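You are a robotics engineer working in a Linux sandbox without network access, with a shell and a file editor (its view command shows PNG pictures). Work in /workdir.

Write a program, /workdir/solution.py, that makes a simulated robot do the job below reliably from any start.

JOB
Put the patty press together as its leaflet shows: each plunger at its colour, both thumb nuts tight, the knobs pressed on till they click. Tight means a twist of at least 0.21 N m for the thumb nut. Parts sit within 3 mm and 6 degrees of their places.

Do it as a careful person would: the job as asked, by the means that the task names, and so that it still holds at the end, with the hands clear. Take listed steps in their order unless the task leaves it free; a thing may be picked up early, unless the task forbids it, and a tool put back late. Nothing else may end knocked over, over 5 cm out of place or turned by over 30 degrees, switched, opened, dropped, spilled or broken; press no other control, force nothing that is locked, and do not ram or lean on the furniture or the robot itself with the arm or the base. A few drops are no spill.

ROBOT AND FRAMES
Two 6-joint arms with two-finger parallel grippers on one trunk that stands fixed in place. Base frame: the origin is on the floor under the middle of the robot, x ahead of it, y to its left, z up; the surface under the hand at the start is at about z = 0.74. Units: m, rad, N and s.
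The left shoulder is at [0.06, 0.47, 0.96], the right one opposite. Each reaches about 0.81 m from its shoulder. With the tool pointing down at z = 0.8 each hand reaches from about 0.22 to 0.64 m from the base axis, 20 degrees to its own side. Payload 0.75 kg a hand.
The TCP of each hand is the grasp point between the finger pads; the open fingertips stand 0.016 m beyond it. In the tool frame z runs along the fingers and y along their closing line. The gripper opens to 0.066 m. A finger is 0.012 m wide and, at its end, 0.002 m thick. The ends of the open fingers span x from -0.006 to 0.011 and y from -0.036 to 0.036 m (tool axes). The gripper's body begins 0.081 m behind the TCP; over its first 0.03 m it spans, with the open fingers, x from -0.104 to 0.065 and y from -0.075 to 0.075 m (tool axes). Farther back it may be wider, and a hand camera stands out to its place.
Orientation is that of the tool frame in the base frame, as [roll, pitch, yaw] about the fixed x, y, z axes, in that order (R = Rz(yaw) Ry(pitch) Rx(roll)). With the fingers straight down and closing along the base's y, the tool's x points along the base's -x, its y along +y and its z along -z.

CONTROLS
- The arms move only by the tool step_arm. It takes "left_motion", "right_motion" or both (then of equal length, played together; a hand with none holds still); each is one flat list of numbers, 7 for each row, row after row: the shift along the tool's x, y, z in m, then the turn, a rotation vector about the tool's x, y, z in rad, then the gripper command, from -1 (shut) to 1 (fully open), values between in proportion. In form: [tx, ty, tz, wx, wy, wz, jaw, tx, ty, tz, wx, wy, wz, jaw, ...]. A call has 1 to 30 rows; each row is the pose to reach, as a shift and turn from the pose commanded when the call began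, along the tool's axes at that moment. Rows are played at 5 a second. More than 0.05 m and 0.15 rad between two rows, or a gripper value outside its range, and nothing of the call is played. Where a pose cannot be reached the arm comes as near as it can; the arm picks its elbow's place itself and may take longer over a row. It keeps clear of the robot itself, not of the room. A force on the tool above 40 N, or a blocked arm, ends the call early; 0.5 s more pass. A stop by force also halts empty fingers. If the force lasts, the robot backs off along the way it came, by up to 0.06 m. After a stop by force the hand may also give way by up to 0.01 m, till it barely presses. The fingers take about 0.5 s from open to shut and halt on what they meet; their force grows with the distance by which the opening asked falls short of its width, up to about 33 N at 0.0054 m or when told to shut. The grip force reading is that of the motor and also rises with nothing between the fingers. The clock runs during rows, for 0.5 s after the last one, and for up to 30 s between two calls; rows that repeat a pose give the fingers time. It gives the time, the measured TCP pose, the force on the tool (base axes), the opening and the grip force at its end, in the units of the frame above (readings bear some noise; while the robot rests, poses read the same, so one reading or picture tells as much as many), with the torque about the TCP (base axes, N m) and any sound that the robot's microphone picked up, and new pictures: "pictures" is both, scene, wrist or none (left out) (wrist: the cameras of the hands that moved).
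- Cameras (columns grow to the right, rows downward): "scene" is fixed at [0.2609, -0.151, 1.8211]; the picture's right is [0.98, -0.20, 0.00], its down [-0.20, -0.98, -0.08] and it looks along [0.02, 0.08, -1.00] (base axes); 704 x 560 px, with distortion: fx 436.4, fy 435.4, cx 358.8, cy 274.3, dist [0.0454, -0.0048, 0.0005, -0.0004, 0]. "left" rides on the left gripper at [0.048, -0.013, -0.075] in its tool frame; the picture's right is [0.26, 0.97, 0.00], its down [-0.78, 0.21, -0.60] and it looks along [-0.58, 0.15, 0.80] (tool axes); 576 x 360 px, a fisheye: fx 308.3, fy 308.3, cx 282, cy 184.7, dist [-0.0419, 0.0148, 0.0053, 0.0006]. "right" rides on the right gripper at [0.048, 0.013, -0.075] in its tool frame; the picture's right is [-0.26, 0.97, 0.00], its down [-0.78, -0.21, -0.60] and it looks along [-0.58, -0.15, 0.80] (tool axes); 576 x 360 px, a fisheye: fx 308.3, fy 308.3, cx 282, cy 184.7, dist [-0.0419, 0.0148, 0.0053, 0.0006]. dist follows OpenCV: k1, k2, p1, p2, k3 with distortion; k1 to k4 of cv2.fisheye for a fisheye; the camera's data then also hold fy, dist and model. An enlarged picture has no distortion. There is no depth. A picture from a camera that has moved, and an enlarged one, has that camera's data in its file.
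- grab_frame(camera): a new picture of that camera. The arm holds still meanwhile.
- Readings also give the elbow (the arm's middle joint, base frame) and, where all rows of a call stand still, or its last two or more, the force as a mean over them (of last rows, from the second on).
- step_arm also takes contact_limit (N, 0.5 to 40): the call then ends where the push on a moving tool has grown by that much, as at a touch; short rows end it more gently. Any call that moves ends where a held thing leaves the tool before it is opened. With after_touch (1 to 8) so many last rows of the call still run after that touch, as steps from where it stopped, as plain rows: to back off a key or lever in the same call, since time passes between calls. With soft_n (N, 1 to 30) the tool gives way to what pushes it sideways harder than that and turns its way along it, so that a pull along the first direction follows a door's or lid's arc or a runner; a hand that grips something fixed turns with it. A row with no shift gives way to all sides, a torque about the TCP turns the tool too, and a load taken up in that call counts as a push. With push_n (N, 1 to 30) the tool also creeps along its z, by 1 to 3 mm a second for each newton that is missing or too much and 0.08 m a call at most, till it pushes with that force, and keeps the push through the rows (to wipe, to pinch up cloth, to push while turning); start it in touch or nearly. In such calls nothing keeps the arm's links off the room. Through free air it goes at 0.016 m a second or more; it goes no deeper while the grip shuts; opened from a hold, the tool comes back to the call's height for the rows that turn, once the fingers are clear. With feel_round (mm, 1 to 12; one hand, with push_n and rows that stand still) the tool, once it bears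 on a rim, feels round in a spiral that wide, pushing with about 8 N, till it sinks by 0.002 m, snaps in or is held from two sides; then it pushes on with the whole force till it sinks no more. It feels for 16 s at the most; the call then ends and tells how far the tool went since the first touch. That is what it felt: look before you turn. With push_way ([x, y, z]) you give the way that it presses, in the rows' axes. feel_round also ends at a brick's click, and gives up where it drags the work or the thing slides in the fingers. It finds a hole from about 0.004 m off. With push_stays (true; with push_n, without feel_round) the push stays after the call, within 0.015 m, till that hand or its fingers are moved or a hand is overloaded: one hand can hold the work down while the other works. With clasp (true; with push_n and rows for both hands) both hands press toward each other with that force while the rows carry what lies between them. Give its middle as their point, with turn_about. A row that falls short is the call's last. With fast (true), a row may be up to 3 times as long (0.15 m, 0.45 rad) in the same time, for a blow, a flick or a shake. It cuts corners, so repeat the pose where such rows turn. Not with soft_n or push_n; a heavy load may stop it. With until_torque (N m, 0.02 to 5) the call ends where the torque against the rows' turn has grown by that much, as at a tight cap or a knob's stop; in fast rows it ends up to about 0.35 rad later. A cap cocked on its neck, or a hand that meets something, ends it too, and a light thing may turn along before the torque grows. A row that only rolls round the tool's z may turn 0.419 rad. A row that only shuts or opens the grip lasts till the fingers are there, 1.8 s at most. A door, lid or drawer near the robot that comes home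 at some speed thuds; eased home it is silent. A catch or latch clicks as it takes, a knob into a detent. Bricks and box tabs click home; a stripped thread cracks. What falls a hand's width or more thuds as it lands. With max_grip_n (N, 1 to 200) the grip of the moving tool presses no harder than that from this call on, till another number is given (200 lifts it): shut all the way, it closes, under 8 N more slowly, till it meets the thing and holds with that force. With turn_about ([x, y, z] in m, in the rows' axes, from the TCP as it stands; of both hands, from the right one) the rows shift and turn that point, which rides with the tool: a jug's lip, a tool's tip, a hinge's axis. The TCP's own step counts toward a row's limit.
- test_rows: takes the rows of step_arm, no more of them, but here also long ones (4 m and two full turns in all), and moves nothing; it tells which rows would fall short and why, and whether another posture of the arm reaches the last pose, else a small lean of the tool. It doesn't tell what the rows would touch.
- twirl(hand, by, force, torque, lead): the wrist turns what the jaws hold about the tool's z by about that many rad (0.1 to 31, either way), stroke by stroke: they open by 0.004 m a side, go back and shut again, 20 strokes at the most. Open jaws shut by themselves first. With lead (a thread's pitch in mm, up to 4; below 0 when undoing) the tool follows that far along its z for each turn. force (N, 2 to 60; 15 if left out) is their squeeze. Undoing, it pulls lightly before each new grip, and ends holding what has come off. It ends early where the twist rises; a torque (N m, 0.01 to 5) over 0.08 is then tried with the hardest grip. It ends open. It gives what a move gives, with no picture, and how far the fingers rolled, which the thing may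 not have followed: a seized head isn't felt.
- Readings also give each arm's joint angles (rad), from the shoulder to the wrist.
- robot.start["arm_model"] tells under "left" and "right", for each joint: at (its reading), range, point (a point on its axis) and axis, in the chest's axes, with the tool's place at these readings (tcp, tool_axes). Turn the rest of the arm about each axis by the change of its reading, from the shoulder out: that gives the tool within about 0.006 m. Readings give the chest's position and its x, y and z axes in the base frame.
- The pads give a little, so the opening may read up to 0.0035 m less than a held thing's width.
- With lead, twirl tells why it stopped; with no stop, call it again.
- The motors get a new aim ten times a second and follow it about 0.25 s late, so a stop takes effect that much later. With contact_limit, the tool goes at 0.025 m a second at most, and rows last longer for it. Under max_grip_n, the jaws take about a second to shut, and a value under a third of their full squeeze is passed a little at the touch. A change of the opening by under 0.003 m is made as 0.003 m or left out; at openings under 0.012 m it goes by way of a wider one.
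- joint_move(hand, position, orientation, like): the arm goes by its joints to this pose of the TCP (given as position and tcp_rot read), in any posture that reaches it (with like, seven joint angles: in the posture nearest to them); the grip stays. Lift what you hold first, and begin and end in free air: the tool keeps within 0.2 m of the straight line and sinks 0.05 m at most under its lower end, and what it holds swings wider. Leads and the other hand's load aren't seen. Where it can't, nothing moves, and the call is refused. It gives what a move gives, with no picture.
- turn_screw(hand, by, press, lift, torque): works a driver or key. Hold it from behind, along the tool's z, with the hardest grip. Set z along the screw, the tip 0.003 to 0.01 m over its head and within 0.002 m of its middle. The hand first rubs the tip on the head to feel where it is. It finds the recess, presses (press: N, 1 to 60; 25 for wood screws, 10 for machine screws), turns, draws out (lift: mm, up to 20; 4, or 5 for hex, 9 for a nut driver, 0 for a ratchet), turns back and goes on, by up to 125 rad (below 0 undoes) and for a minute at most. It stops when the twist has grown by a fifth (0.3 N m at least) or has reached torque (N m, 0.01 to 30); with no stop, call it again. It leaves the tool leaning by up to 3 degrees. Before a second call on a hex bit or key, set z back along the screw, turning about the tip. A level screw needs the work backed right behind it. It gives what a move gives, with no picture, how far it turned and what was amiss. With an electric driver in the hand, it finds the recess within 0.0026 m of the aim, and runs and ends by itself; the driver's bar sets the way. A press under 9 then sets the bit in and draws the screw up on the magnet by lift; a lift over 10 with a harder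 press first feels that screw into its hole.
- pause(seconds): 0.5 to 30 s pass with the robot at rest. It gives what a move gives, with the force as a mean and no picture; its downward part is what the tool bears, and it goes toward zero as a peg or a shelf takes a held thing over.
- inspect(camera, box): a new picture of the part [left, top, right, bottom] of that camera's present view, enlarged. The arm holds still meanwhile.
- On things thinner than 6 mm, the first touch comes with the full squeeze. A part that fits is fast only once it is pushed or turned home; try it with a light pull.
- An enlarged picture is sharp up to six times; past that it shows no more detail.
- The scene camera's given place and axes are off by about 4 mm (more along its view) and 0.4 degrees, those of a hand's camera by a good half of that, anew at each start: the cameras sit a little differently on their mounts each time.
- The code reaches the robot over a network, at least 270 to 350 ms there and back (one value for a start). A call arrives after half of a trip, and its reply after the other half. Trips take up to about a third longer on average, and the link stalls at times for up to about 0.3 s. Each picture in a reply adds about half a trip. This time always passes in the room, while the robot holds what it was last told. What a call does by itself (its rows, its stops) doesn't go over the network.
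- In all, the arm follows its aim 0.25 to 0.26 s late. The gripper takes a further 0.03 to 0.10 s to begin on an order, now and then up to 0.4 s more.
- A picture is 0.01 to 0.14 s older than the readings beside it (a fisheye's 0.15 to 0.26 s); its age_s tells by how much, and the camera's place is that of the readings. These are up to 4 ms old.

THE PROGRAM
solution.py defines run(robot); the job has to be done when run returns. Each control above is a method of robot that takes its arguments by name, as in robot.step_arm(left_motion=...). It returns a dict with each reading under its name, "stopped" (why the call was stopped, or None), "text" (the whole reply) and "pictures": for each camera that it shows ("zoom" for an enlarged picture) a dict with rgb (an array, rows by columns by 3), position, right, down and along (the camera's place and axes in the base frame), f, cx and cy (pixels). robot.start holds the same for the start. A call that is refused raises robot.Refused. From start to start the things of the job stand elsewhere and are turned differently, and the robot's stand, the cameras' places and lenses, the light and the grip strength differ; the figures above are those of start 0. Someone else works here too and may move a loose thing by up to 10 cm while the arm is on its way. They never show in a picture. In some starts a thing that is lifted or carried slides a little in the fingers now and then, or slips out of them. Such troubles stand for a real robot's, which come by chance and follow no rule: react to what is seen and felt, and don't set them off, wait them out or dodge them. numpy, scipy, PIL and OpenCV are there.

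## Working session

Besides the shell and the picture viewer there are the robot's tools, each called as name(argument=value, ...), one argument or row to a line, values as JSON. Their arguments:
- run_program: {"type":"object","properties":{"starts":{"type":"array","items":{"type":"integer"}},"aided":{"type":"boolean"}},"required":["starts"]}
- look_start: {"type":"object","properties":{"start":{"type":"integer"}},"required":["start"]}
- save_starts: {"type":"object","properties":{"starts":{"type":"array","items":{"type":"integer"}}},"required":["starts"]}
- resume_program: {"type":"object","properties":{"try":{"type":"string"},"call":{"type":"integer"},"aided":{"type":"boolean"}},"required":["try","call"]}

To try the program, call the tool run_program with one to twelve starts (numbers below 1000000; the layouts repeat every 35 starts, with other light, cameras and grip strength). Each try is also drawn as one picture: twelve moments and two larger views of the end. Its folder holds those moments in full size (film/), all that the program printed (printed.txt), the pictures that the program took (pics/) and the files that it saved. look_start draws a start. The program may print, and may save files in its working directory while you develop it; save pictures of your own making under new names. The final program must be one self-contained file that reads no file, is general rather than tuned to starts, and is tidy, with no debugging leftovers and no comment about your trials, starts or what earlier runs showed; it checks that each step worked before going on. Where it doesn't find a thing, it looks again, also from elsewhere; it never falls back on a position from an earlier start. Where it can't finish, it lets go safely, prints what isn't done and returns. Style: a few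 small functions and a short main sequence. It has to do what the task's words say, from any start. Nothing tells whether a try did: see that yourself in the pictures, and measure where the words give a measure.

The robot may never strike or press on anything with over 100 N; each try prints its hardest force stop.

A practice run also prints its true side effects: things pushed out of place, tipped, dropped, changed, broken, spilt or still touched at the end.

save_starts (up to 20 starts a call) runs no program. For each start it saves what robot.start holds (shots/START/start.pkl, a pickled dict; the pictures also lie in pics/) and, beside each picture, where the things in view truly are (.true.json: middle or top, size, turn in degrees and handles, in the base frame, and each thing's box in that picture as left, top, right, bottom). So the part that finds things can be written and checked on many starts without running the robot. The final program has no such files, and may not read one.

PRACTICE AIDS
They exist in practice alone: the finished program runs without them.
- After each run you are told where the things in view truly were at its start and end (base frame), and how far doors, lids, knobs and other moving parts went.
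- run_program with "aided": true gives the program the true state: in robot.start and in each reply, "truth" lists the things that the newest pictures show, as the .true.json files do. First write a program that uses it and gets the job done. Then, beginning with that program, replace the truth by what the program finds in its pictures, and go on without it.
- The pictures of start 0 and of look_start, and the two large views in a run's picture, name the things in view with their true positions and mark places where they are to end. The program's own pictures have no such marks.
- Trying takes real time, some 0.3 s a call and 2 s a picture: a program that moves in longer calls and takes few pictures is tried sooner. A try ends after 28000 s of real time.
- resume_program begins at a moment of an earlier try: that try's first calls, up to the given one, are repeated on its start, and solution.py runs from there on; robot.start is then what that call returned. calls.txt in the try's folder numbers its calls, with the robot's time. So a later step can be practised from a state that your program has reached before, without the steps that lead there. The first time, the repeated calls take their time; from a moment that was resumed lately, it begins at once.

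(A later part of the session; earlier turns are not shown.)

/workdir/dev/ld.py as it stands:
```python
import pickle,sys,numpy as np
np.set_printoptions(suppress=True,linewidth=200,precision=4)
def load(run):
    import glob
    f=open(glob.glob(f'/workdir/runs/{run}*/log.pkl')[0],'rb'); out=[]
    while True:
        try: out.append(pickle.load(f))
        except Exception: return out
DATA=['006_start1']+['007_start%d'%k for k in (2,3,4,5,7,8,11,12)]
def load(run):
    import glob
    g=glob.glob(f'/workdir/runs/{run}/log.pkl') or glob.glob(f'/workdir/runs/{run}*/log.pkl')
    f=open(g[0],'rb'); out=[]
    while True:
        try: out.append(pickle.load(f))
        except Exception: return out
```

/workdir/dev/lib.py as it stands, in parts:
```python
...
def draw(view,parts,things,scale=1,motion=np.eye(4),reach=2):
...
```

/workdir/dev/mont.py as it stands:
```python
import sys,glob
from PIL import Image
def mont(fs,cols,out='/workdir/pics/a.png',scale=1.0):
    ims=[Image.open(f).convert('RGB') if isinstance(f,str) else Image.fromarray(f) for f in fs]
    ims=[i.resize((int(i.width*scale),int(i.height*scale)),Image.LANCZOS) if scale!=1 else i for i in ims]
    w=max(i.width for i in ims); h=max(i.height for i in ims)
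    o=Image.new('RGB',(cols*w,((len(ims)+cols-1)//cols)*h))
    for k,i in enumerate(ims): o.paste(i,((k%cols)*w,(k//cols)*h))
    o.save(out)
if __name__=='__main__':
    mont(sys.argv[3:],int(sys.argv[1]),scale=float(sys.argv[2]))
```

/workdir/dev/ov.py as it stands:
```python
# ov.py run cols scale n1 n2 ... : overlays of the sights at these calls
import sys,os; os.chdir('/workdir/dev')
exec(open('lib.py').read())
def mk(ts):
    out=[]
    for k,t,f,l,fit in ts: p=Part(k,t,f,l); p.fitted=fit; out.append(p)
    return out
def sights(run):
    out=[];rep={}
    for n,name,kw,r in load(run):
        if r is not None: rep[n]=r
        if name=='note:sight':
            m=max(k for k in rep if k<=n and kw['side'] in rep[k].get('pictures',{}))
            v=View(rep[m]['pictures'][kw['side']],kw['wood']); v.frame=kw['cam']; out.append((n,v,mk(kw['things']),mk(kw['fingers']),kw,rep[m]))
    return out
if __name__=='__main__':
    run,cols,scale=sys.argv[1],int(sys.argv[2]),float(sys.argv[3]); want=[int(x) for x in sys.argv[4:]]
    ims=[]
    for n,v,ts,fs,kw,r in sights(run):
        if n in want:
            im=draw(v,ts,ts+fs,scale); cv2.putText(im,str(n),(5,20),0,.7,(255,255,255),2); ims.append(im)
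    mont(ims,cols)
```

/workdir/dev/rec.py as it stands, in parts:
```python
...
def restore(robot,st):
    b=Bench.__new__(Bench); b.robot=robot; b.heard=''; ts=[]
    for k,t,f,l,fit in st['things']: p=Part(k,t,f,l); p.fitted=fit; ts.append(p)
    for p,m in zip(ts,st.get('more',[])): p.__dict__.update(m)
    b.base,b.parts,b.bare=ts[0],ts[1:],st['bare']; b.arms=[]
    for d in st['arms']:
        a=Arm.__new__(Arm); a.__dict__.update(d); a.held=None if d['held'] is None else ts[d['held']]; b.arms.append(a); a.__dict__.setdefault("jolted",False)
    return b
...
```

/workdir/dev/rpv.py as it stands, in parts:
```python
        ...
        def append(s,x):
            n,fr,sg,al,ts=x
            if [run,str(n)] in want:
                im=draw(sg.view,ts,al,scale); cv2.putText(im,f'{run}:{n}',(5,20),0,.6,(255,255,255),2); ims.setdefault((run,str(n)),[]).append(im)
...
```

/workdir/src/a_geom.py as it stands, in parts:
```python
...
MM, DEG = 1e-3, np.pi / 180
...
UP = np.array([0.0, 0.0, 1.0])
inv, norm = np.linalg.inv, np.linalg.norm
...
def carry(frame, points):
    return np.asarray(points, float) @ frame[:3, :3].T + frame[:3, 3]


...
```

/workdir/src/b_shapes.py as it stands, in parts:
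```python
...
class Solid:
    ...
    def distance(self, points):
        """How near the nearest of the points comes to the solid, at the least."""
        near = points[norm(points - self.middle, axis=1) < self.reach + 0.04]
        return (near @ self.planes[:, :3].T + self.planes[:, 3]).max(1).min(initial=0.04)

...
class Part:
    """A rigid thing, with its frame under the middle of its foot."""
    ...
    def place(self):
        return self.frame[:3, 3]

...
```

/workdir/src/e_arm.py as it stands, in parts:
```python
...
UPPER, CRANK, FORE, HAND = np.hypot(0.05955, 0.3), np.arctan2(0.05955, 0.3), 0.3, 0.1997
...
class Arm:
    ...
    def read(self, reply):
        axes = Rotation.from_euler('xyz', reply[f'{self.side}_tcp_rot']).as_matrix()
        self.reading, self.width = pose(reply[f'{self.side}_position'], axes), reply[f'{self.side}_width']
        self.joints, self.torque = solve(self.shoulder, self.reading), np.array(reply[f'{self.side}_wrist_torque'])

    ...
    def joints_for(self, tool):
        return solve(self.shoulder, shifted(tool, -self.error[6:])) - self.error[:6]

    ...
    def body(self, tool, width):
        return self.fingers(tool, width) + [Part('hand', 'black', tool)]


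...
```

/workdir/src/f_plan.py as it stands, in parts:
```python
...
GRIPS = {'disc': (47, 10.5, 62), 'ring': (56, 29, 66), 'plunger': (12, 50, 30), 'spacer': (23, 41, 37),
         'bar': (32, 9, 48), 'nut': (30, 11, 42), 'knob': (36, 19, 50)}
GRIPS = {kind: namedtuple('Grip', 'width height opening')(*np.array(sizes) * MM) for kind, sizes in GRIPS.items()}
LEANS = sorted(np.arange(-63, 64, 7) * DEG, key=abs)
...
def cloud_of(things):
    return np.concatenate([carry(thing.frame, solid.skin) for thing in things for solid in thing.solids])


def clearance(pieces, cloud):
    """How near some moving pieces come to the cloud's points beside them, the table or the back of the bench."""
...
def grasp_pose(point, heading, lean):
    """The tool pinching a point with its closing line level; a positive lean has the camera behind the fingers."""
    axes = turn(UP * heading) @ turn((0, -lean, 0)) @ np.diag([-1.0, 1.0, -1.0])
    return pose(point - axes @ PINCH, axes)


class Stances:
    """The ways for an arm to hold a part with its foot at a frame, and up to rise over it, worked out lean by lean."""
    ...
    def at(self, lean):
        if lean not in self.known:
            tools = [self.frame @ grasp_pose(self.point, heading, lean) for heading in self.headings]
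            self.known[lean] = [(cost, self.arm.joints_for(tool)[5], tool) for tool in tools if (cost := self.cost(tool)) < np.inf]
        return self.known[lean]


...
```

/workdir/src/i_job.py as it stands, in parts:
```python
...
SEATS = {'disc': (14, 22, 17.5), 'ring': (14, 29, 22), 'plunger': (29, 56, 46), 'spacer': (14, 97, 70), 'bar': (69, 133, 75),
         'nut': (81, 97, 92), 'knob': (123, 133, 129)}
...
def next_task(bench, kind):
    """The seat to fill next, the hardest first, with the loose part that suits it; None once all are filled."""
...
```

View /workdir/pics/a.png

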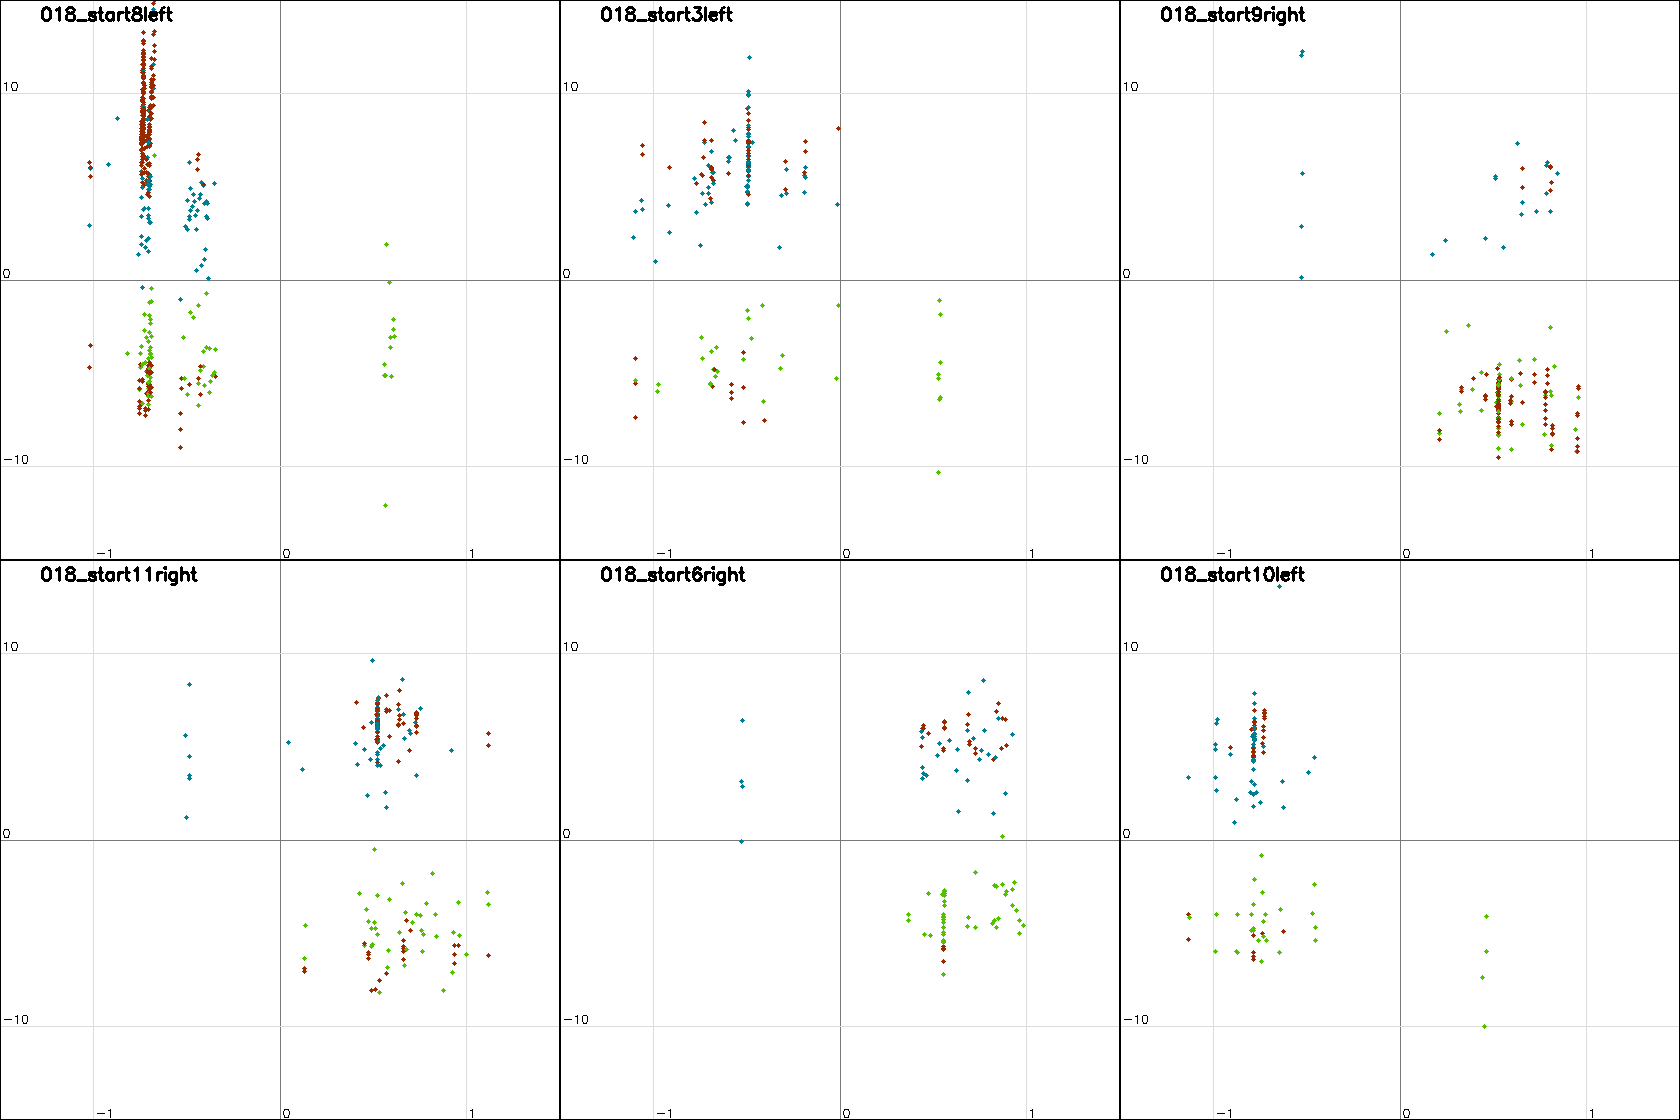

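```bash
cd /workdir/dev; export OMP_NUM_THREADS=1; python - <<'E'
exec(open('ov.py').read().split("if __name__")[0])
S=sights('018_start8')
ims=[]
for n,v,ts,fs,kw,r in S:
    if n in (68,77,85,209,210,218,340,620):
        cloud=cloud_of([ts[0]]); tool=kw['tool']
        print(n,[round(clearance([f],cloud)*1e3,1) for f in fs],round(clearance([Part('hand','black',tool)],cloud)*1e3,1),'post top in tool',(carry(inv(tool)@ts[0].frame,[0,.118,.097])*1e3).round(1))
        if n in(77,210,218): ims.append(draw(v,ts,ts+fs,1.05))
mont(ims,3)
E
```

```text
68 [40.0, np.float64(-3.0)] 19.3 post top in tool [-22.2 -26.6 -58.3]
77 [40.0, np.float64(-1.7)] 15.6 post top in tool [-18.4 -25.1 -62.8]
85 [40.0, np.float64(-2.7)] 18.4 post top in tool [-21.3 -26.2 -57.5]
209 [np.float64(-0.1), 40.0] 6.4 post top in tool [ -1.4  23.3 -61.6]
218 [np.float64(0.2), 40.0] 6.0 post top in tool [-12.3  22.8 -65.5]
340 [np.float64(-0.3), 40.0] 7.3 post top in tool [  2.6  23.3 -60.8]
```

View /workdir/pics/a.png

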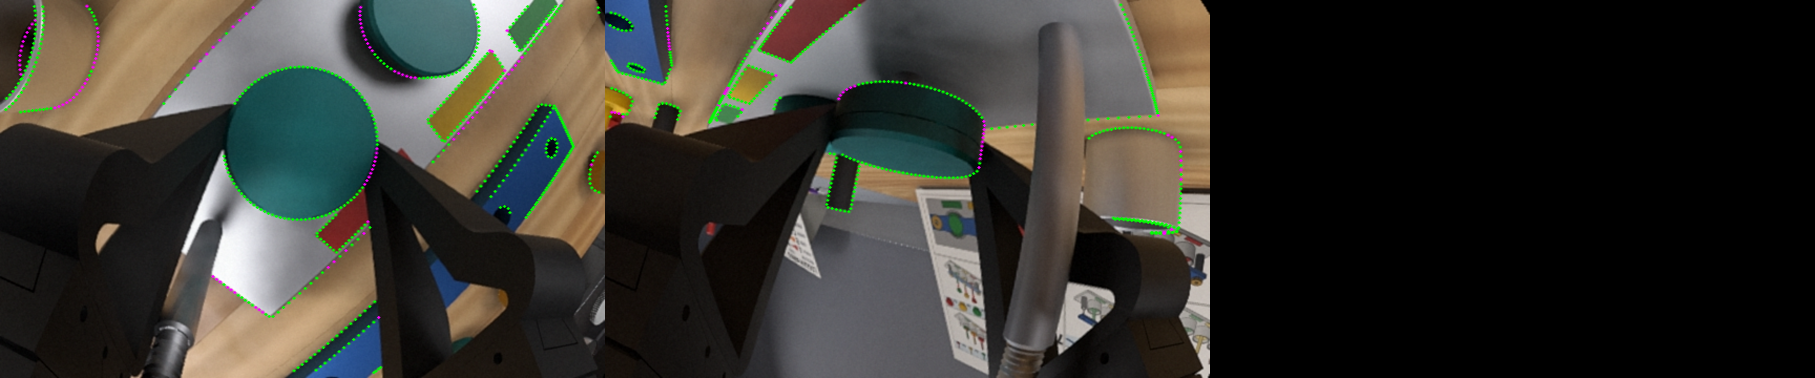

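```bash
cd /workdir/dev; export OMP_NUM_THREADS=1; cat > st.py <<'E'
exec(open('lib.py').read())
import pickle,os
exec(open('rec.py').read().split("def _things")[1].join(["def _things",""]).split("def note")[0])
exec("def restore"+open('rec.py').read().split("def restore")[1].split("def truth_of")[0])
def states(run):
    f=f'/tmp/st_{run}.pkl'
    if not os.path.exists(f): pickle.dump([(n,kw['state']) for n,name,kw,r in load(run) if name=='note:state'],open(f,'wb'))
    return pickle.load(open(f,'rb'))
def bench_at(run,n=None):
    S=states(run); return restore(None,(S[-1] if n is None else [s for s in S if s[0]==n][-1])[1])
E
python - <<'E'
exec(open('st.py').read())
for run,kind in (('018_start2','ring'),('018_start7','ring'),('018_start12','spacer')):
    b=bench_at(run); part,seat=next_task(b,kind); print(run,part,part.place,seat[:3,3])
    for p in b.things: print('   ',p,p.place.round(3),p.fitted,end='')
    print()
    cloud=b.cloud(part); home,entry,_=np.array(SEATS[kind])*MM
    for arm in b.arms:
        s=Stances(arm,part,part.frame,15*MM,cloud); e=Stances(arm,part,seat,entry-home+8*MM,cloud)
        print(arm.side,norm((part.place-arm.shoulder)[:2]).round(3),'start',[(round(l/DEG),len(s.at(l)),round(min(c for c,_,_ in s.at(l)),1)) for l in sorted(LEANS) if s.at(l)])
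        print(arm.side,'end',[(round(l/DEG),len(e.at(l))) for l in sorted(LEANS) if e.at(l)])
E
python plan_pic.py 2 018_start{2,7,12,11}
```

```text
018_start2 ring [0.6233 0.0273 0.74  ] [ 0.512  -0.0659  0.754 ]
    base [ 0.511 -0.067  0.74 ] False    bar [ 0.424 -0.045  0.74 ] False    disc [ 0.512 -0.066  0.753] True    disc [ 0.511 -0.001  0.754] True    disc [ 0.511 -0.133  0.754] True    ring [0.31 0.47 0.74] False    ring [0.623 0.027 0.74 ] False    ring [0.365 0.161 0.74 ] False    spacer [ 0.618 -0.124  0.74 ] False    spacer [0.369 0.035 0.74 ] False    red plunger [ 0.497 -0.265  0.74 ] False    yellow plunger [ 0.409 -0.269  0.74 ] False    green plunger [ 0.623 -0.225  0.74 ] False    red knob [ 0.339 -0.371  0.74 ] False    yellow knob [ 0.422 -0.355  0.74 ] False    green knob [ 0.561 -0.362  0.74 ] False    nut [ 0.355 -0.045  0.74 ] False    nut [ 0.342 -0.188  0.74 ] False
left 0.716 start []
left end [(-42, 3), (42, 3), (49, 2), (56, 1), (63, 1)]
right 0.751 start []
right end [(-56, 1), (-49, 3), (-42, 7), (-35, 9), (-28, 8), (-21, 7), (-14, 7), (-7, 4), (7, 5), (14, 9), (21, 10), (28, 10), (35, 7), (42, 5), (49, 4), (56, 4), (63, 2)]
018_start7 ring [0.6388 0.0193 0.74  ] [0.5182 0.0166 0.754 ]
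    base [0.518 0.082 0.74 ] False    bar [0.411 0.137 0.74 ] False    disc [0.519 0.148 0.754] True    disc [0.519 0.083 0.754] True    disc [0.518 0.017 0.754] True    ring [0.666 0.289 0.74 ] False    ring [0.639 0.019 0.74 ] False    ring [0.31  0.437 0.74 ] False    spacer [ 0.653 -0.173  0.74 ] False    spacer [0.332 0.036 0.74 ] False    red plunger [ 0.457 -0.136  0.74 ] False    yellow plunger [ 0.351 -0.057  0.74 ] False    green plunger [ 0.673 -0.059  0.74 ] False    red knob [ 0.356 -0.204  0.74 ] False    yellow knob [ 0.431 -0.209  0.74 ] False    green knob [ 0.566 -0.149  0.74 ] False    nut [0.328 0.164 0.74 ] False    nut [ 0.322 -0.146  0.74 ] False
left 0.734 start []
left end [(-49, 2), (-42, 5), (-35, 5), (-28, 5), (-21, 3), (21, 3), (28, 5), (35, 6), (42, 6), (49, 6), (56, 4), (63, 2)]
right 0.758 start []
right end [(-56, 1), (-49, 1), (-42, 1), (-35, 1), (-28, 2), (28, 2), (35, 3), (42, 3), (49, 4), (56, 3), (63, 2)]
018_start12 spacer [0.5531 0.1447 0.74  ] [0.4549 0.0054 0.754 ]
    base [0.455 0.123 0.74 ] False    bar [0.361 0.136 0.74 ] False    disc [0.456 0.19  0.754] True    disc [0.455 0.124 0.754] True    disc [0.455 0.058 0.754] True    ring [0.456 0.057 0.754] True    ring [0.455 0.124 0.754] True    ring [0.456 0.19  0.754] True    spacer [0.553 0.145 0.74 ] False    spacer [0.53  0.345 0.74 ] False    red plunger [0.455 0.189 0.769] True    yellow plunger [0.455 0.124 0.769] True    green plunger [0.456 0.058 0.769] True    red knob [ 0.467 -0.183  0.74 ] False    yellow knob [ 0.379 -0.172  0.74 ] False    green knob [ 0.532 -0.112  0.74 ] False    nut [0.284 0.144 0.74 ] False    nut [0.295 0.046 0.74 ] False
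left 0.591 start [(-56, 1, np.float64(1.4)), (-49, 2, np.float64(0.7)), (-42, 2, np.float64(0.1)), (-35, 2, np.float64(0.0)), (-28, 3, np.float64(0.0)), (-21, 3, np.float64(0.0)), (-14, 4, np.float64(0.1)), (-7, 2, np.float64(1.2)), (7, 4, np.float64(1.2)), (14, 9, np.float64(0.0)), (21, 3, np.float64(0.0)), (28, 3, np.float64(0.0)), (35, 2, np.float64(0.0)), (42, 2, np.float64(0.0)), (49, 2, np.float64(0.1)), (56, 1, np.float64(0.2)), (63, 1, np.float64(0.2))]
left end []
right 0.788 start []
right end [(-56, 3), (-49, 4), (-42, 5), (-35, 4), (-28, 3), (-21, 2), (21, 3), (28, 4), (35, 5), (42, 6), (49, 4), (56, 4), (63, 3)]
```

View /workdir/pics/a.png

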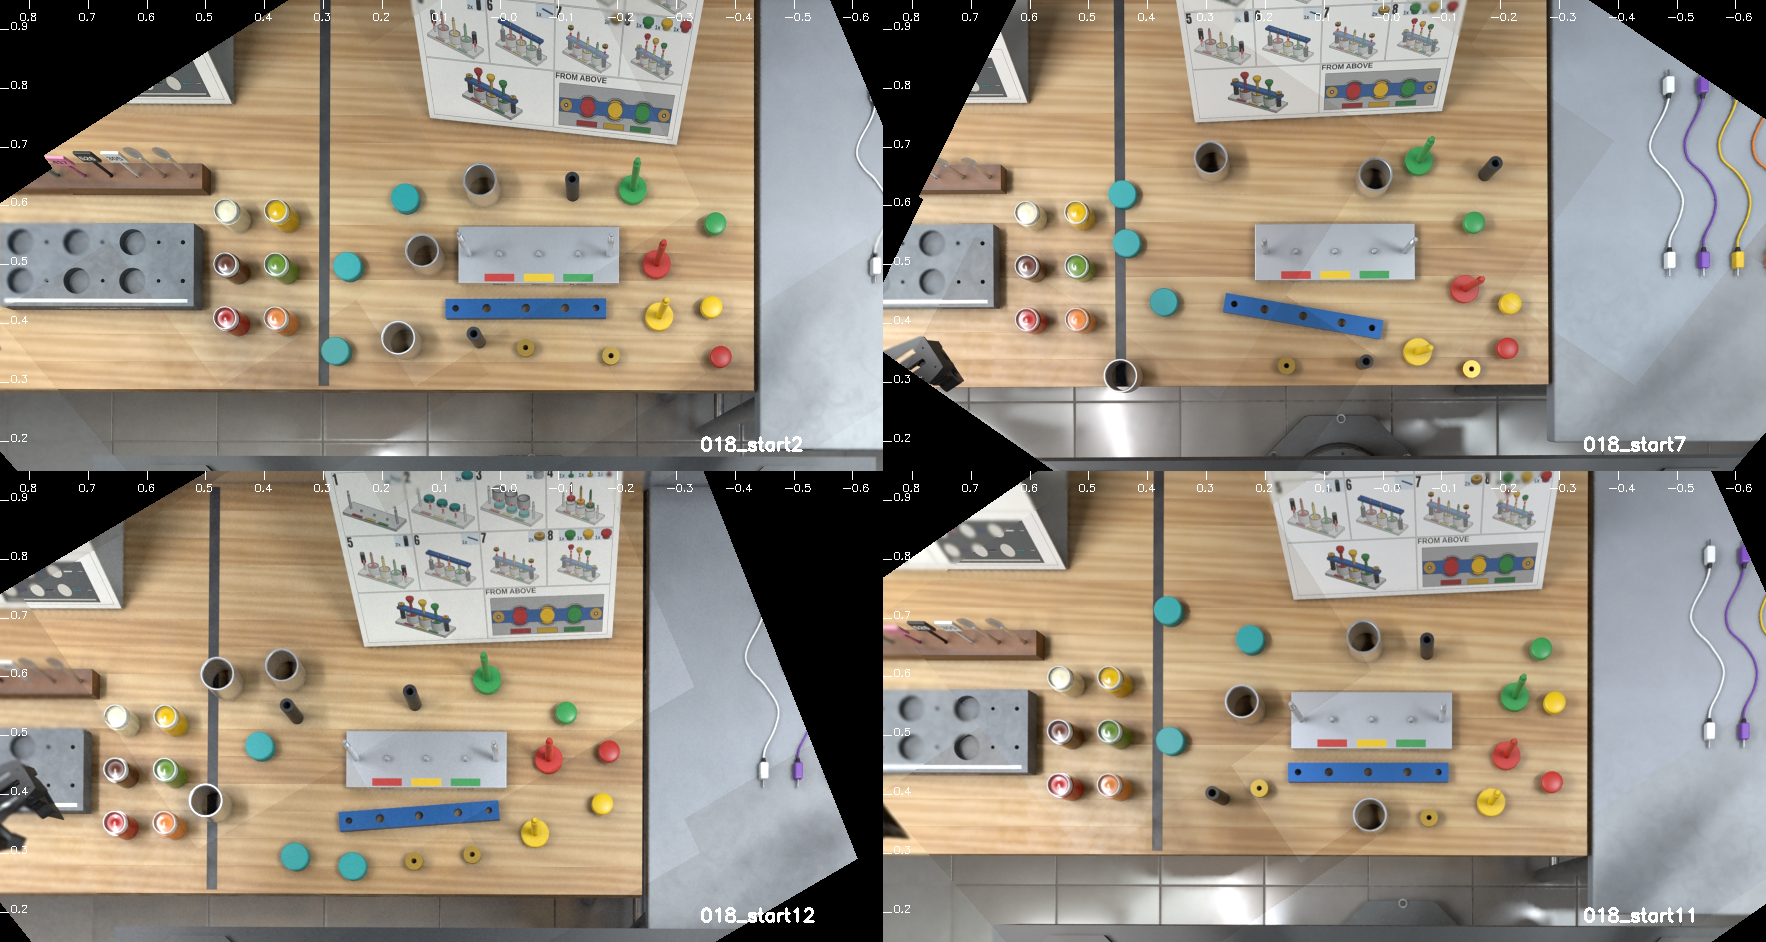

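```bash
cd /workdir/dev; export OMP_NUM_THREADS=1; python - <<'E'
exec(open('st.py').read())
for run,kind in (('018_start2','ring'),('018_start7','ring')):
    b=bench_at(run); part,seat=next_task(b,kind); print(run,part,part.place,seat[:3,3])
    cloud=b.cloud(part)
    for arm in b.arms:
        print(arm.side,arm.error.round(3))
        h0=np.arctan2(*(part.place-arm.shoulder)[1::-1])
        for lean in (35,42,49,56,63,-42,-49,-56):
            row=[]
            for dh in range(-30,31,10):
                tool=part.frame@grasp_pose(GRIPS[kind].height*UP,h0+dh*DEG+np.pi*(lean<0),lean*DEG)
                j=arm.joints_for(tool); body=arm.body(tool,.066)
                pts=carry(inv(tool),cloud)
                row.append('%.2f/%.2f f%3.0f %s'%(j[2]-CRANK,j[4],clearance(body[:2],cloud)*1e3,','.join('%d'%(s.distance(pts)*1e3) for s in body[2].solids)))
            print('  ',lean,' | '.join(row))
E
```

```text
018_start2 ring [0.6233 0.0273 0.74  ] [ 0.512  -0.0659  0.754 ]
left [ 0.016 -0.014  0.02   0.009 -0.094 -0.023 -0.01   0.005  0.004]
   35 -0.02/1.15 f 16 15,40,40,40 | -0.02/1.08 f  5 3,40,40,40 | -0.02/1.03 f 12 11,40,32,32 | -0.02/1.02 f 17 19,40,16,17 | -0.02/1.03 f 22 25,40,-2,18 | -0.02/1.08 f 40 28,40,-3,21 | -0.02/1.14 f 40 28,40,-2,21
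   42 -0.02/1.04 f 16 15,40,40,40 | 0.26/0.82 f  3 2,40,36,40 | 0.40/0.68 f  6 -1,40,23,32 | 0.44/0.63 f 12 5,30,16,16 | 0.41/0.68 f 17 10,35,-2,3 | 0.26/0.82 f 25 13,38,-7,6 | -0.02/1.04 f 29 13,38,-7,6
   49 0.27/0.84 f 16 15,40,36,40 | 0.50/0.61 f  3 2,40,27,40 | 0.61/0.45 f  3 -6,40,16,32 | 0.64/0.38 f 10 0,25,13,16 | 0.61/0.44 f 14 5,20,-2,0 | 0.51/0.61 f 22 8,23,-10,-8 | 0.28/0.83 f 26 8,23,-10,-8
   56 0.45/0.73 f 16 15,40,32,40 | 0.64/0.51 f  3 2,40,21,40 | 0.73/0.31 f  1 -10,40,13,29 | 0.77/0.15 f  6 -6,24,4,16 | 0.74/0.30 f 11 -2,7,-2,-2 | 0.64/0.50 f 20 0,7,-12,-20 | 0.46/0.72 f 24 1,7,-11,-23
   63 0.54/0.71 f 16 15,40,27,40 | 0.72/0.51 f  3 2,40,18,24 | 0.81/0.34 f -1 -10,40,8,23 | 0.84/0.24 f  6 -10,24,-2,16 | 0.82/0.33 f  7 -4,5,-3,-2 | 0.72/0.50 f 11 -2,-7,-12,-22 | 0.55/0.70 f 14 -2,-7,-12,-25
   -42 -0.02/1.04 f 16 15,40,40,40 | 0.31/0.80 f  3 2,40,40,40 | 0.44/0.66 f  2 -5,34,34,32 | 0.48/0.61 f  9 1,23,26,16 | 0.45/0.65 f 14 6,5,31,0 | 0.32/0.79 f 22 9,-14,34,2 | -0.02/1.04 f 25 9,-18,34,2
   -49 0.31/0.82 f 16 15,40,40,40 | 0.53/0.60 f  3 2,38,40,40 | 0.63/0.43 f -1 -8,29,32,32 | 0.66/0.36 f  7 -3,17,17,16 | 0.63/0.43 f 12 1,2,16,-2 | 0.53/0.59 f 20 4,-14,19,-12 | 0.32/0.81 f 24 4,-18,19,-12
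   -56 0.47/0.73 f 16 15,40,40,40 | 0.65/0.50 f  3 2,33,40,40 | 0.75/0.30 f -3 -10,23,32,27 | 0.78/0.14 f  4 -8,11,16,16 | 0.75/0.29 f  9 -3,-1,11,-2 | 0.66/0.50 f 15 0,-14,14,-20 | 0.47/0.72 f 19 0,-18,14,-24
right [-0.004  0.001  0.     0.011 -0.012  0.048 -0.01   0.009  0.002]
   35 -0.00/1.06 f 19 21,40,10,14 | -0.00/0.99 f 13 13,40,20,28 | -0.00/0.95 f  6 3,40,20,40 | -0.00/0.94 f 13 12,40,20,40 | -0.00/0.96 f 24 22,40,22,40 | -0.00/1.01 f 31 30,40,28,40 | -0.00/1.08 f 28 34,40,30,40
   42 -0.00/0.95 f 14 7,32,10,11 | -0.00/0.87 f  8 0,37,12,28 | -0.00/0.81 f  1 0,40,11,40 | -0.00/0.79 f 13 12,40,12,40 | -0.00/0.82 f 24 22,40,17,40 | -0.00/0.88 f 27 30,40,20,40 | -0.00/0.97 f 24 38,40,18,40
   49 -0.00/0.86 f 11 1,20,3,10 | -0.00/0.74 f  5 -4,36,3,28 | 0.26/0.54 f -1 -1,40,2,27 | 0.31/0.48 f 13 12,40,3,26 | 0.23/0.57 f 24 22,40,14,27 | -0.00/0.76 f 20 29,40,13,32 | -0.00/0.88 f 20 30,40,8,38
   56 -0.00/0.77 f  7 -5,19,-5,10 | 0.35/0.49 f  2 -11,36,-5,21 | 0.49/0.29 f -1 -1,40,-5,19 | 0.53/0.21 f 13 12,40,0,19 | 0.47/0.33 f 15 17,40,3,19 | 0.29/0.55 f 13 22,40,4,26 | -0.00/0.80 f 13 23,40,6,23
   63 0.12/0.68 f  6 -9,18,-14,10 | 0.49/0.41 f  0 -11,36,-14,12 | 0.61/0.20 f -1 -1,40,-13,11 | 0.64/0.04 f 13 12,40,-3,11 | 0.59/0.24 f  9 6,40,-5,15 | 0.44/0.46 f  6 10,40,-3,17 | -0.00/0.74 f  7 15,40,1,8
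   -42 -0.00/0.95 f 10 3,0,28,11 | -0.00/0.86 f  4 -3,0,29,28 | -0.00/0.81 f -1 0,0,40,34 | -0.00/0.79 f 13 12,0,40,40 | -0.00/0.81 f 24 22,0,40,40 | -0.00/0.88 f 21 30,7,40,40 | -0.00/0.97 f 20 35,9,40,40
   -49 -0.00/0.85 f  7 -2,-10,14,10 | -0.00/0.74 f  1 -8,-9,28,26 | 0.31/0.51 f -1 -1,-12,40,24 | 0.36/0.45 f 13 12,-13,40,24 | 0.28/0.53 f 18 22,-12,40,24 | -0.00/0.76 f 15 27,-1,40,30 | -0.00/0.88 f 15 28,-1,40,34
   -56 -0.00/0.77 f  5 -6,-20,11,10 | 0.38/0.48 f -1 -11,-18,28,17 | 0.52/0.28 f -1 -1,-21,40,16 | 0.55/0.20 f 13 12,-21,40,17 | 0.50/0.32 f 13 13,-16,40,18 | 0.32/0.53 f  9 20,-13,40,26 | -0.00/0.80 f 10 21,-5,40,19
018_start7 ring [0.6388 0.0193 0.74  ] [0.5182 0.0166 0.754 ]
left [ 0.017 -0.011  0.007 -0.049 -0.023 -0.022 -0.005  0.009 -0.002]
   35 -0.01/1.08 f 30 40,40,33,40 | -0.01/1.01 f 30 40,40,22,40 | -0.01/0.97 f 33 40,40,22,40 | -0.01/0.96 f 38 37,40,24,40 | -0.01/0.97 f 26 24,40,20,40 | -0.01/1.02 f 15 15,40,21,40 | -0.01/1.09 f 23 27,40,20,36
   42 -0.01/0.98 f 27 37,40,23,40 | -0.01/0.89 f 26 38,40,17,40 | -0.01/0.83 f 28 37,40,14,40 | 0.08/0.76 f 32 37,40,18,40 | -0.01/0.83 f 25 24,40,12,40 | -0.01/0.89 f 12 10,40,11,40 | -0.01/0.98 f 18 12,40,11,36
   49 -0.01/0.88 f 24 30,40,14,40 | 0.27/0.64 f 21 30,40,14,36 | 0.43/0.47 f 21 30,40,7,39 | 0.47/0.41 f 26 30,40,9,34 | 0.43/0.48 f 25 24,40,5,26 | 0.26/0.66 f 10 9,40,3,30 | -0.01/0.89 f 15 7,40,3,33
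   56 0.17/0.74 f 22 23,40,7,31 | 0.48/0.47 f 15 23,40,5,26 | 0.60/0.27 f 14 23,40,0,29 | 0.64/0.17 f 18 23,40,-1,23 | 0.60/0.29 f 24 23,40,0,19 | 0.47/0.49 f  9 9,40,-5,21 | 0.12/0.76 f 13 0,40,-5,24
   63 0.35/0.66 f 14 15,40,2,9 | 0.59/0.43 f 12 18,40,-3,7 | 0.70/0.23 f  7 15,40,-4,6 | 0.73/0.09 f 10 15,40,-10,20 | 0.70/0.24 f 14 15,40,-9,11 | 0.58/0.44 f  9 9,40,-12,11 | 0.33/0.67 f 11 -2,40,-14,14
   -42 -0.01/0.97 f 25 35,10,40,40 | -0.01/0.88 f 23 37,6,40,40 | 0.11/0.77 f 22 35,3,40,40 | 0.21/0.70 f 27 35,0,40,40 | 0.08/0.78 f 25 24,0,40,40 | -0.01/0.89 f 10 10,0,40,37 | -0.01/0.98 f 15 8,0,40,36
   -49 -0.01/0.88 f 23 28,0,40,40 | 0.32/0.62 f 18 28,-2,40,30 | 0.47/0.45 f 16 28,-5,40,35 | 0.51/0.39 f 20 28,-12,40,26 | 0.46/0.46 f 24 24,-12,40,24 | 0.30/0.63 f  9 9,-12,40,26 | -0.01/0.89 f 12 3,-11,40,29
   -56 0.22/0.72 f 18 20,-5,40,27 | 0.51/0.47 f 14 22,-14,40,23 | 0.62/0.26 f 11 20,-18,40,25 | 0.66/0.15 f 14 20,-20,40,23 | 0.62/0.28 f 19 20,-20,40,16 | 0.49/0.48 f  9 9,-21,40,17 | 0.18/0.74 f 11 -1,-18,36,20
right [ 0.002  0.008 -0.002 -0.014  0.003 -0.07  -0.001  0.006  0.001]
   35 0.00/1.05 f 23 39,40,6,33 | 0.00/0.98 f 15 30,40,9,36 | 0.00/0.94 f  7 22,40,8,36 | 0.00/0.93 f  2 14,40,5,32 | 0.00/0.94 f -4 6,40,22,26 | 0.00/0.99 f-12 -1,40,32,32 | 0.00/1.06 f-10 -7,30,22,22
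   42 0.00/0.95 f 27 24,40,4,17 | 0.00/0.86 f 17 27,40,6,20 | 0.00/0.80 f  7 26,40,6,20 | 0.00/0.78 f  2 16,40,5,16 | 0.00/0.80 f -4 7,40,22,22 | 0.00/0.86 f-12 0,40,23,32 | 0.00/0.95 f-16 -7,30,22,22
   49 0.00/0.85 f 27 17,32,0,1 | 0.00/0.73 f 21 19,35,2,3 | 0.20/0.56 f 10 19,35,1,3 | 0.28/0.48 f  3 16,32,1,3 | 0.18/0.57 f -4 10,31,14,22 | 0.00/0.74 f-12 1,40,13,32 | 0.00/0.86 f-16 -7,30,19,22
   56 0.00/0.77 f 25 12,15,-5,-1 | 0.30/0.51 f 20 15,17,-4,-14 | 0.47/0.30 f 13 14,17,1,-14 | 0.51/0.21 f  4 10,15,1,1 | 0.46/0.31 f -3 5,30,5,22 | 0.27/0.53 f-11 0,40,5,32 | 0.00/0.78 f-16 -2,30,14,22
   63 0.00/0.70 f 15 10,6,-14,-2 | 0.45/0.41 f 14 11,0,-13,-24 | 0.59/0.20 f 14 11,0,-3,-21 | 0.63/0.01 f  4 9,9,-4,0 | 0.58/0.21 f -3 1,30,-3,9 | 0.44/0.43 f-11 -2,40,0,22 | 0.00/0.72 f-17 1,30,14,22
   -42 0.00/0.94 f 26 20,0,40,13 | 0.00/0.85 f 19 23,-16,40,16 | 0.00/0.79 f  9 23,-13,40,16 | 0.00/0.77 f  3 16,8,40,12 | 0.00/0.80 f -4 7,18,40,22 | 0.00/0.86 f-12 0,20,32,32 | 0.00/0.95 f-16 -7,21,22,22
   -49 0.00/0.85 f 25 14,-12,29,0 | 0.00/0.73 f 23 16,-16,31,0 | 0.27/0.52 f 12 16,-13,31,0 | 0.33/0.45 f  3 13,0,28,1 | 0.25/0.53 f -3 7,12,40,22 | 0.00/0.74 f-11 0,6,32,32 | 0.00/0.86 f-16 -7,7,22,22
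   -56 0.00/0.76 f 20 12,-19,23,-2 | 0.33/0.49 f 17 14,-16,26,-18 | 0.49/0.29 f 14 14,-13,25,-18 | 0.53/0.19 f  4 10,-5,22,0 | 0.48/0.30 f -3 3,5,22,22 | 0.31/0.51 f-11 -1,-7,32,27 | 0.00/0.78 f-17 0,-8,22,22
```

```bash
cd /workdir; python - <<'E'
import pickle
st=pickle.load(open('shots/0/start.pkl','rb'))
for j in st['arm_model']['left']['joints'] if 'joints' in st['arm_model']['left'] else [st['arm_model']['left']]: print(j)
E
sed -n '/^720 plan/,/^792 MISSED/p' runs/018_start9/log.txt | cut -c1-200 | grep -v "route\|mount" | head -70; echo; sed -n '/^799 plan/,/^900 plan/p' runs/018_start3/log.txt | cut -c1-200 | grep -v "route\|mount\|locate" | head -70
```

```text
{'at': [0.39357, 0.08919, 0.0, 1.48528, -0.0007, 1.58755, 0.39252], 'range': [[-3.05433, 3.05433], [-1.81514, 1.22173], [0.0, 0.0], [0.03491, 3.10669], [-3.05433, 3.05433], [-1.8326, 2.19911], [-3.05433, 3.05433]], 'point': [[0.06, 0.47, -0.048], [0.06, 0.47, 0.0], [0.06, 0.47, 0.0], [0.1394, 0.437, 0.2935], [0.3242, 0.3603, 0.2928], [0.4165, 0.322, 0.2924], [0.4146, 0.3229, 0.1877]], 'axis': [[0.0, 0.0, -1.0], [0.3835, 0.9236, 0.0], [0.0, 0.0, 0.0], [0.3835, 0.9236, 0.0], [-0.9236, 0.3835, 0.0037], [0.3835, 0.9236, 0.0008], [0.0186, -0.0085, 0.9998]], 'slides': [False, False, False, False, False, False, False], 'tcp': [0.4129, 0.3237, 0.0927], 'tool_axes': [[-0.9998, 0.0002, 0.0178], [0.0003, 1.0, 0.0085], [-0.0178, 0.0085, -0.9998]]}
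720 plan red knob 2.43 [[right 28.00 [2.36 -2.27] [0.91 -0.27]]] 
721 locate right 0.67 388 [-3.28 -1.71 0.27 -0.15 0.20 0.29] [0.26 0.45 0.44 0.09 0.17 0.10]
721 refit red knob 0.93 [-0.05 -0.14 0.00 0.00 0.00 0.00]
722 locate right 0.67 384 [-0.15 -0.21 0.22 -0.04 0.03 0.08] [0.18 0.37 0.31 0.08 0.14 0.08]
722 refit red knob 0.93 [-0.02 -0.06 0.00 0.00 0.00 0.00]
725 align 2 [[-0.10 1.12 -0.28 0.81 0.44 -5.30]] [0.87]
727 align 0 [[-0.17 0.30 0.58 -1.34 -1.92 -1.06]] [1.56]
728 closed [34.30]
730 grip red knob 0.91 [78] [0.47 0.98 0.65 0.07 -0.17 -0.02]
730 locate right 0.75 111 [0.52 0.16 2.60 0.36 -0.07 0.07] [0.69 0.79 1.04 0.23 0.25 0.29]
730 refit red plunger 0.91 [0.04 0.13 0.04 -0.05 0.01 -0.00]
731 grip red knob 0.93 [78] [-0.25 -0.31 0.26 0.05 0.12 -0.01]
731 locate right 0.85 137 [0.61 0.63 -1.12 0.18 0.11 0.14] [0.55 0.59 0.75 0.21 0.24 0.26]
736 align 4 [[-1.93 0.35 -0.62 1.04 3.82 -0.43]] [-0.75]
737 lower 7.00 [[-0.30 -0.53 4.78]]
738 lower 3.00 [[0.63 -0.71 5.31]]
739 lower -1.50 [[0.93 0.93 2.89]]
741 locate right 0.86 233 [0.94 0.35 -2.15 0.63 -0.04 0.53] [0.35 0.36 0.38 0.16 0.18 0.19]
741 refit red knob 0.93 [0.18 0.26 -0.02 0.01 0.02 0.00]
741 placed red knob [0.05 0.21 2.89] 0.93 true [0.471, 0.042, 0.877] tilt 0 yaw 69.0
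745 locate left 0.85 580 [-0.22 0.35 -0.33 -0.24 -0.06 0.21] [0.30 0.19 0.33 0.10 0.16 0.09]
745 refit red knob 1.00 [-0.03 0.21 0.55 -0.08 -0.18 0.00]
751 align 4 [[-0.48 1.53 -0.96 1.21 5.01 0.00]] [1.29]
753 press 4 [-0.20 -1.92 1.67] true [0.471, 0.042, 0.877] tilt 0 yaw 69.0
754 press 8 [-0.93 -0.83 1.21] true [0.47, 0.042, 0.877] tilt 1 yaw 69.0
755 press 12 [-2.36 -0.56 0.46] true [0.469, 0.042, 0.877] tilt 5 yaw 69.0
756 press 16 [-2.67 -1.07 -0.20] true [0.47, 0.042, 0.877] tilt 8 yaw 69.0
757 press 20 [-3.27 -0.46 -0.59] true [0.469, 0.042, 0.877] tilt 9 yaw 69.0
758 press 24 [-4.08 -0.18 -0.48] true [0.468, 0.043, 0.877] tilt 9 yaw 69.0
759 press 28 [-4.32 0.70 -0.54] true [0.468, 0.043, 0.877] tilt 10 yaw 69.0
760 press 32 [-3.48 -0.68 -0.69] true [0.469, 0.042, 0.877] tilt 9 yaw 69.0
761 press 36 [-5.09 -0.00 -0.87] true [0.467, 0.043, 0.876] tilt 10 yaw 70.0
762 MISSED the red knob did not click
773 survey 17 [0.48 -0.03 0.74]
775 locate left 0.85 574 [-0.26 0.99 -0.13 0.13 0.23 -0.01] [0.27 0.16 0.27 0.08 0.13 0.07]
775 refit red knob 0.97 [-0.31 0.11 0.34 -0.06 -0.15 0.00]
781 align 4 [[0.95 0.18 0.59 -5.34 -2.61 -2.57]] [-0.24]
783 press 4 [-1.23 -0.47 1.11] true [0.47, 0.042, 0.877] tilt 1 yaw 70.0
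784 press 8 [-1.53 -0.38 0.81] true [0.47, 0.042, 0.877] tilt 1 yaw 70.0
785 press 12 [-1.85 -0.49 0.35] true [0.47, 0.042, 0.877] tilt 2 yaw 70.0
786 press 16 [-3.58 0.68 -0.59] true [0.469, 0.043, 0.877] tilt 9 yaw 70.0
787 press 20 [-3.56 0.19 -0.72] true [0.469, 0.042, 0.877] tilt 9 yaw 70.0
788 press 24 [-3.78 0.38 -0.89] true [0.469, 0.042, 0.877] tilt 9 yaw 70.0
789 press 28 [-4.20 0.67 -1.05] true [0.468, 0.043, 0.877] tilt 10 yaw 70.0
790 press 32 [-4.18 0.28 -1.18] true [0.468, 0.042, 0.876] tilt 10 yaw 70.0
791 press 36 [-5.01 0.86 -1.44] true [0.467, 0.043, 0.876] tilt 10 yaw 70.0
792 MISSED the red knob did not click

799 plan green knob 2.17 [[right 35.00 [1.27 -0.10] [0.93 -0.22]]] 
800 refit green knob 1.00 [-0.01 -0.01 0.00 0.00 0.00 0.00]
801 refit green knob 1.00 [-0.01 0.01 0.00 0.00 0.00 0.00]
802 align 0 [[-1.06 -0.10 0.41 1.56 -0.88 2.05]] [0.14]
808 align 4 [[-0.59 -1.04 -0.59 2.79 -2.56 -4.71]] [-3.00]
809 closed [34.30]
811 grip green knob 0.80 [79] [-0.75 0.46 0.60 0.15 -0.03 -0.02]
811 refit green plunger 1.00 [0.18 0.21 0.07 -0.07 0.10 -0.00]
812 grip green knob 0.75 [78] [0.26 0.25 -0.03 -0.05 -0.08 0.00]
814 align 1 [[0.32 0.18 1.77 5.26 -5.30 -3.41]] [0.28]
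815 lower 7.00 [[1.54 1.52 12.16]]
816 grip green knob 0.83 [76] [-0.14 -0.07 0.00 -0.07 -0.01 -0.00]
816 refit green plunger 1.00 [-0.04 0.05 0.01 0.02 0.03 0.00]
817 grip green knob 0.76 [76] [-0.12 -0.13 -0.24 0.11 -0.01 0.00]
822 align 4 [[0.32 0.01 -0.57 1.69 -1.40 -2.71]] [-3.00]
823 lower 9.16 [[0.39 -0.85 3.71]]
824 lower 5.16 [[-0.01 -0.76 1.23]]
825 lower -1.50 [[0.53 1.56 1.34]]
827 refit green knob 0.95 [0.30 0.21 -0.02 -0.01 0.05 -0.00]
827 placed green knob [0.36 0.35 1.34] 0.95 true [0.47, 0.058, 0.877] tilt 0 yaw 72.0
831 refit green knob 0.98 [-0.04 0.11 0.15 -0.08 -0.02 -0.00]
834 align 1 [[0.13 -0.70 0.95 -1.41 -3.31 0.78]] [0.02]
836 press 4 [0.36 2.01 0.53] true [0.47, 0.058, 0.877] tilt 1 yaw 73.0
837 press 8 [-0.05 2.22 0.43] true [0.469, 0.058, 0.877] tilt 1 yaw 73.0
838 press 12 [1.17 3.10 -0.11] true [0.47, 0.059, 0.877] tilt 4 yaw 73.0
839 press 16 [1.89 4.10 -0.96] true [0.471, 0.059, 0.877] tilt 8 yaw 73.0
840 press 20 [1.89 4.30 -1.06] true [0.471, 0.059, 0.877] tilt 8 yaw 73.0
841 press 24 [1.80 5.11 -1.32] true [0.471, 0.06, 0.876] tilt 9 yaw 73.0
842 press 28 [2.13 5.80 -1.59] true [0.471, 0.061, 0.876] tilt 9 yaw 73.0
843 press 32 [2.24 5.39 -1.66] true [0.471, 0.061, 0.876] tilt 9 yaw 73.0
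844 press 36 [2.13 5.29 -1.94] true [0.471, 0.06, 0.876] tilt 9 yaw 73.0
845 MISSED the green knob did not click
856 survey 17 [0.47 0.13 0.74]
858 refit green knob 1.00 [-0.04 0.11 0.18 -0.06 -0.02 0.00]
864 align 4 [[-1.55 -0.58 -1.43 1.80 4.32 -2.12]] [-1.08]
866 press 4 [1.11 1.82 0.16] true [0.47, 0.058, 0.877] tilt 1 yaw 73.0
867 press 8 [0.84 2.52 -0.10] true [0.469, 0.059, 0.877] tilt 1 yaw 73.0
868 press 12 [0.65 3.13 -0.39] true [0.469, 0.059, 0.877] tilt 3 yaw 73.0
869 press 16 [1.26 4.94 -1.46] true [0.469, 0.06, 0.877] tilt 8 yaw 73.0
870 press 20 [2.25 4.82 -1.60] true [0.471, 0.06, 0.877] tilt 9 yaw 73.0
871 press 24 [1.47 5.63 -1.89] true [0.47, 0.061, 0.877] tilt 9 yaw 73.0
872 press 28 [1.88 5.42 -2.06] true [0.47, 0.061, 0.877] tilt 9 yaw 73.0
873 press 32 [1.99 5.41 -2.13] true [0.47, 0.061, 0.877] tilt 9 yaw 73.0
874 press 36 [1.80 5.71 -2.31] true [0.47, 0.061, 0.877] tilt 9 yaw 73.0
875 MISSED the green knob did not click
886 survey 17 [0.47 0.13 0.74]
888 refit green knob 1.00 [-0.05 0.03 0.07 -0.04 -0.00 -0.00]
894 align 4 [[-0.38 -0.10 -0.10 -0.92 -0.80 -2.37]] [-0.17]
896 press 4 [0.52 0.92 1.23] true [0.469, 0.058, 0.877] tilt 0 yaw 76.0
897 press 8 [0.36 1.42 1.25] true [0.468, 0.059, 0.877] tilt 1 yaw 75.0
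898 press 12 [0.75 1.61 0.78] true [0.469, 0.059, 0.877] tilt 1 yaw 76.0
899 TEXT [heard: snap]
899 press 16 [1.37 3.51 -0.76] true [0.469, 0.06, 0.876] tilt 4 yaw 76.0
900 plan red knob 0.00 [[left -0.00 [1.22 -1.65] [1.30 -1.65]]] 
```

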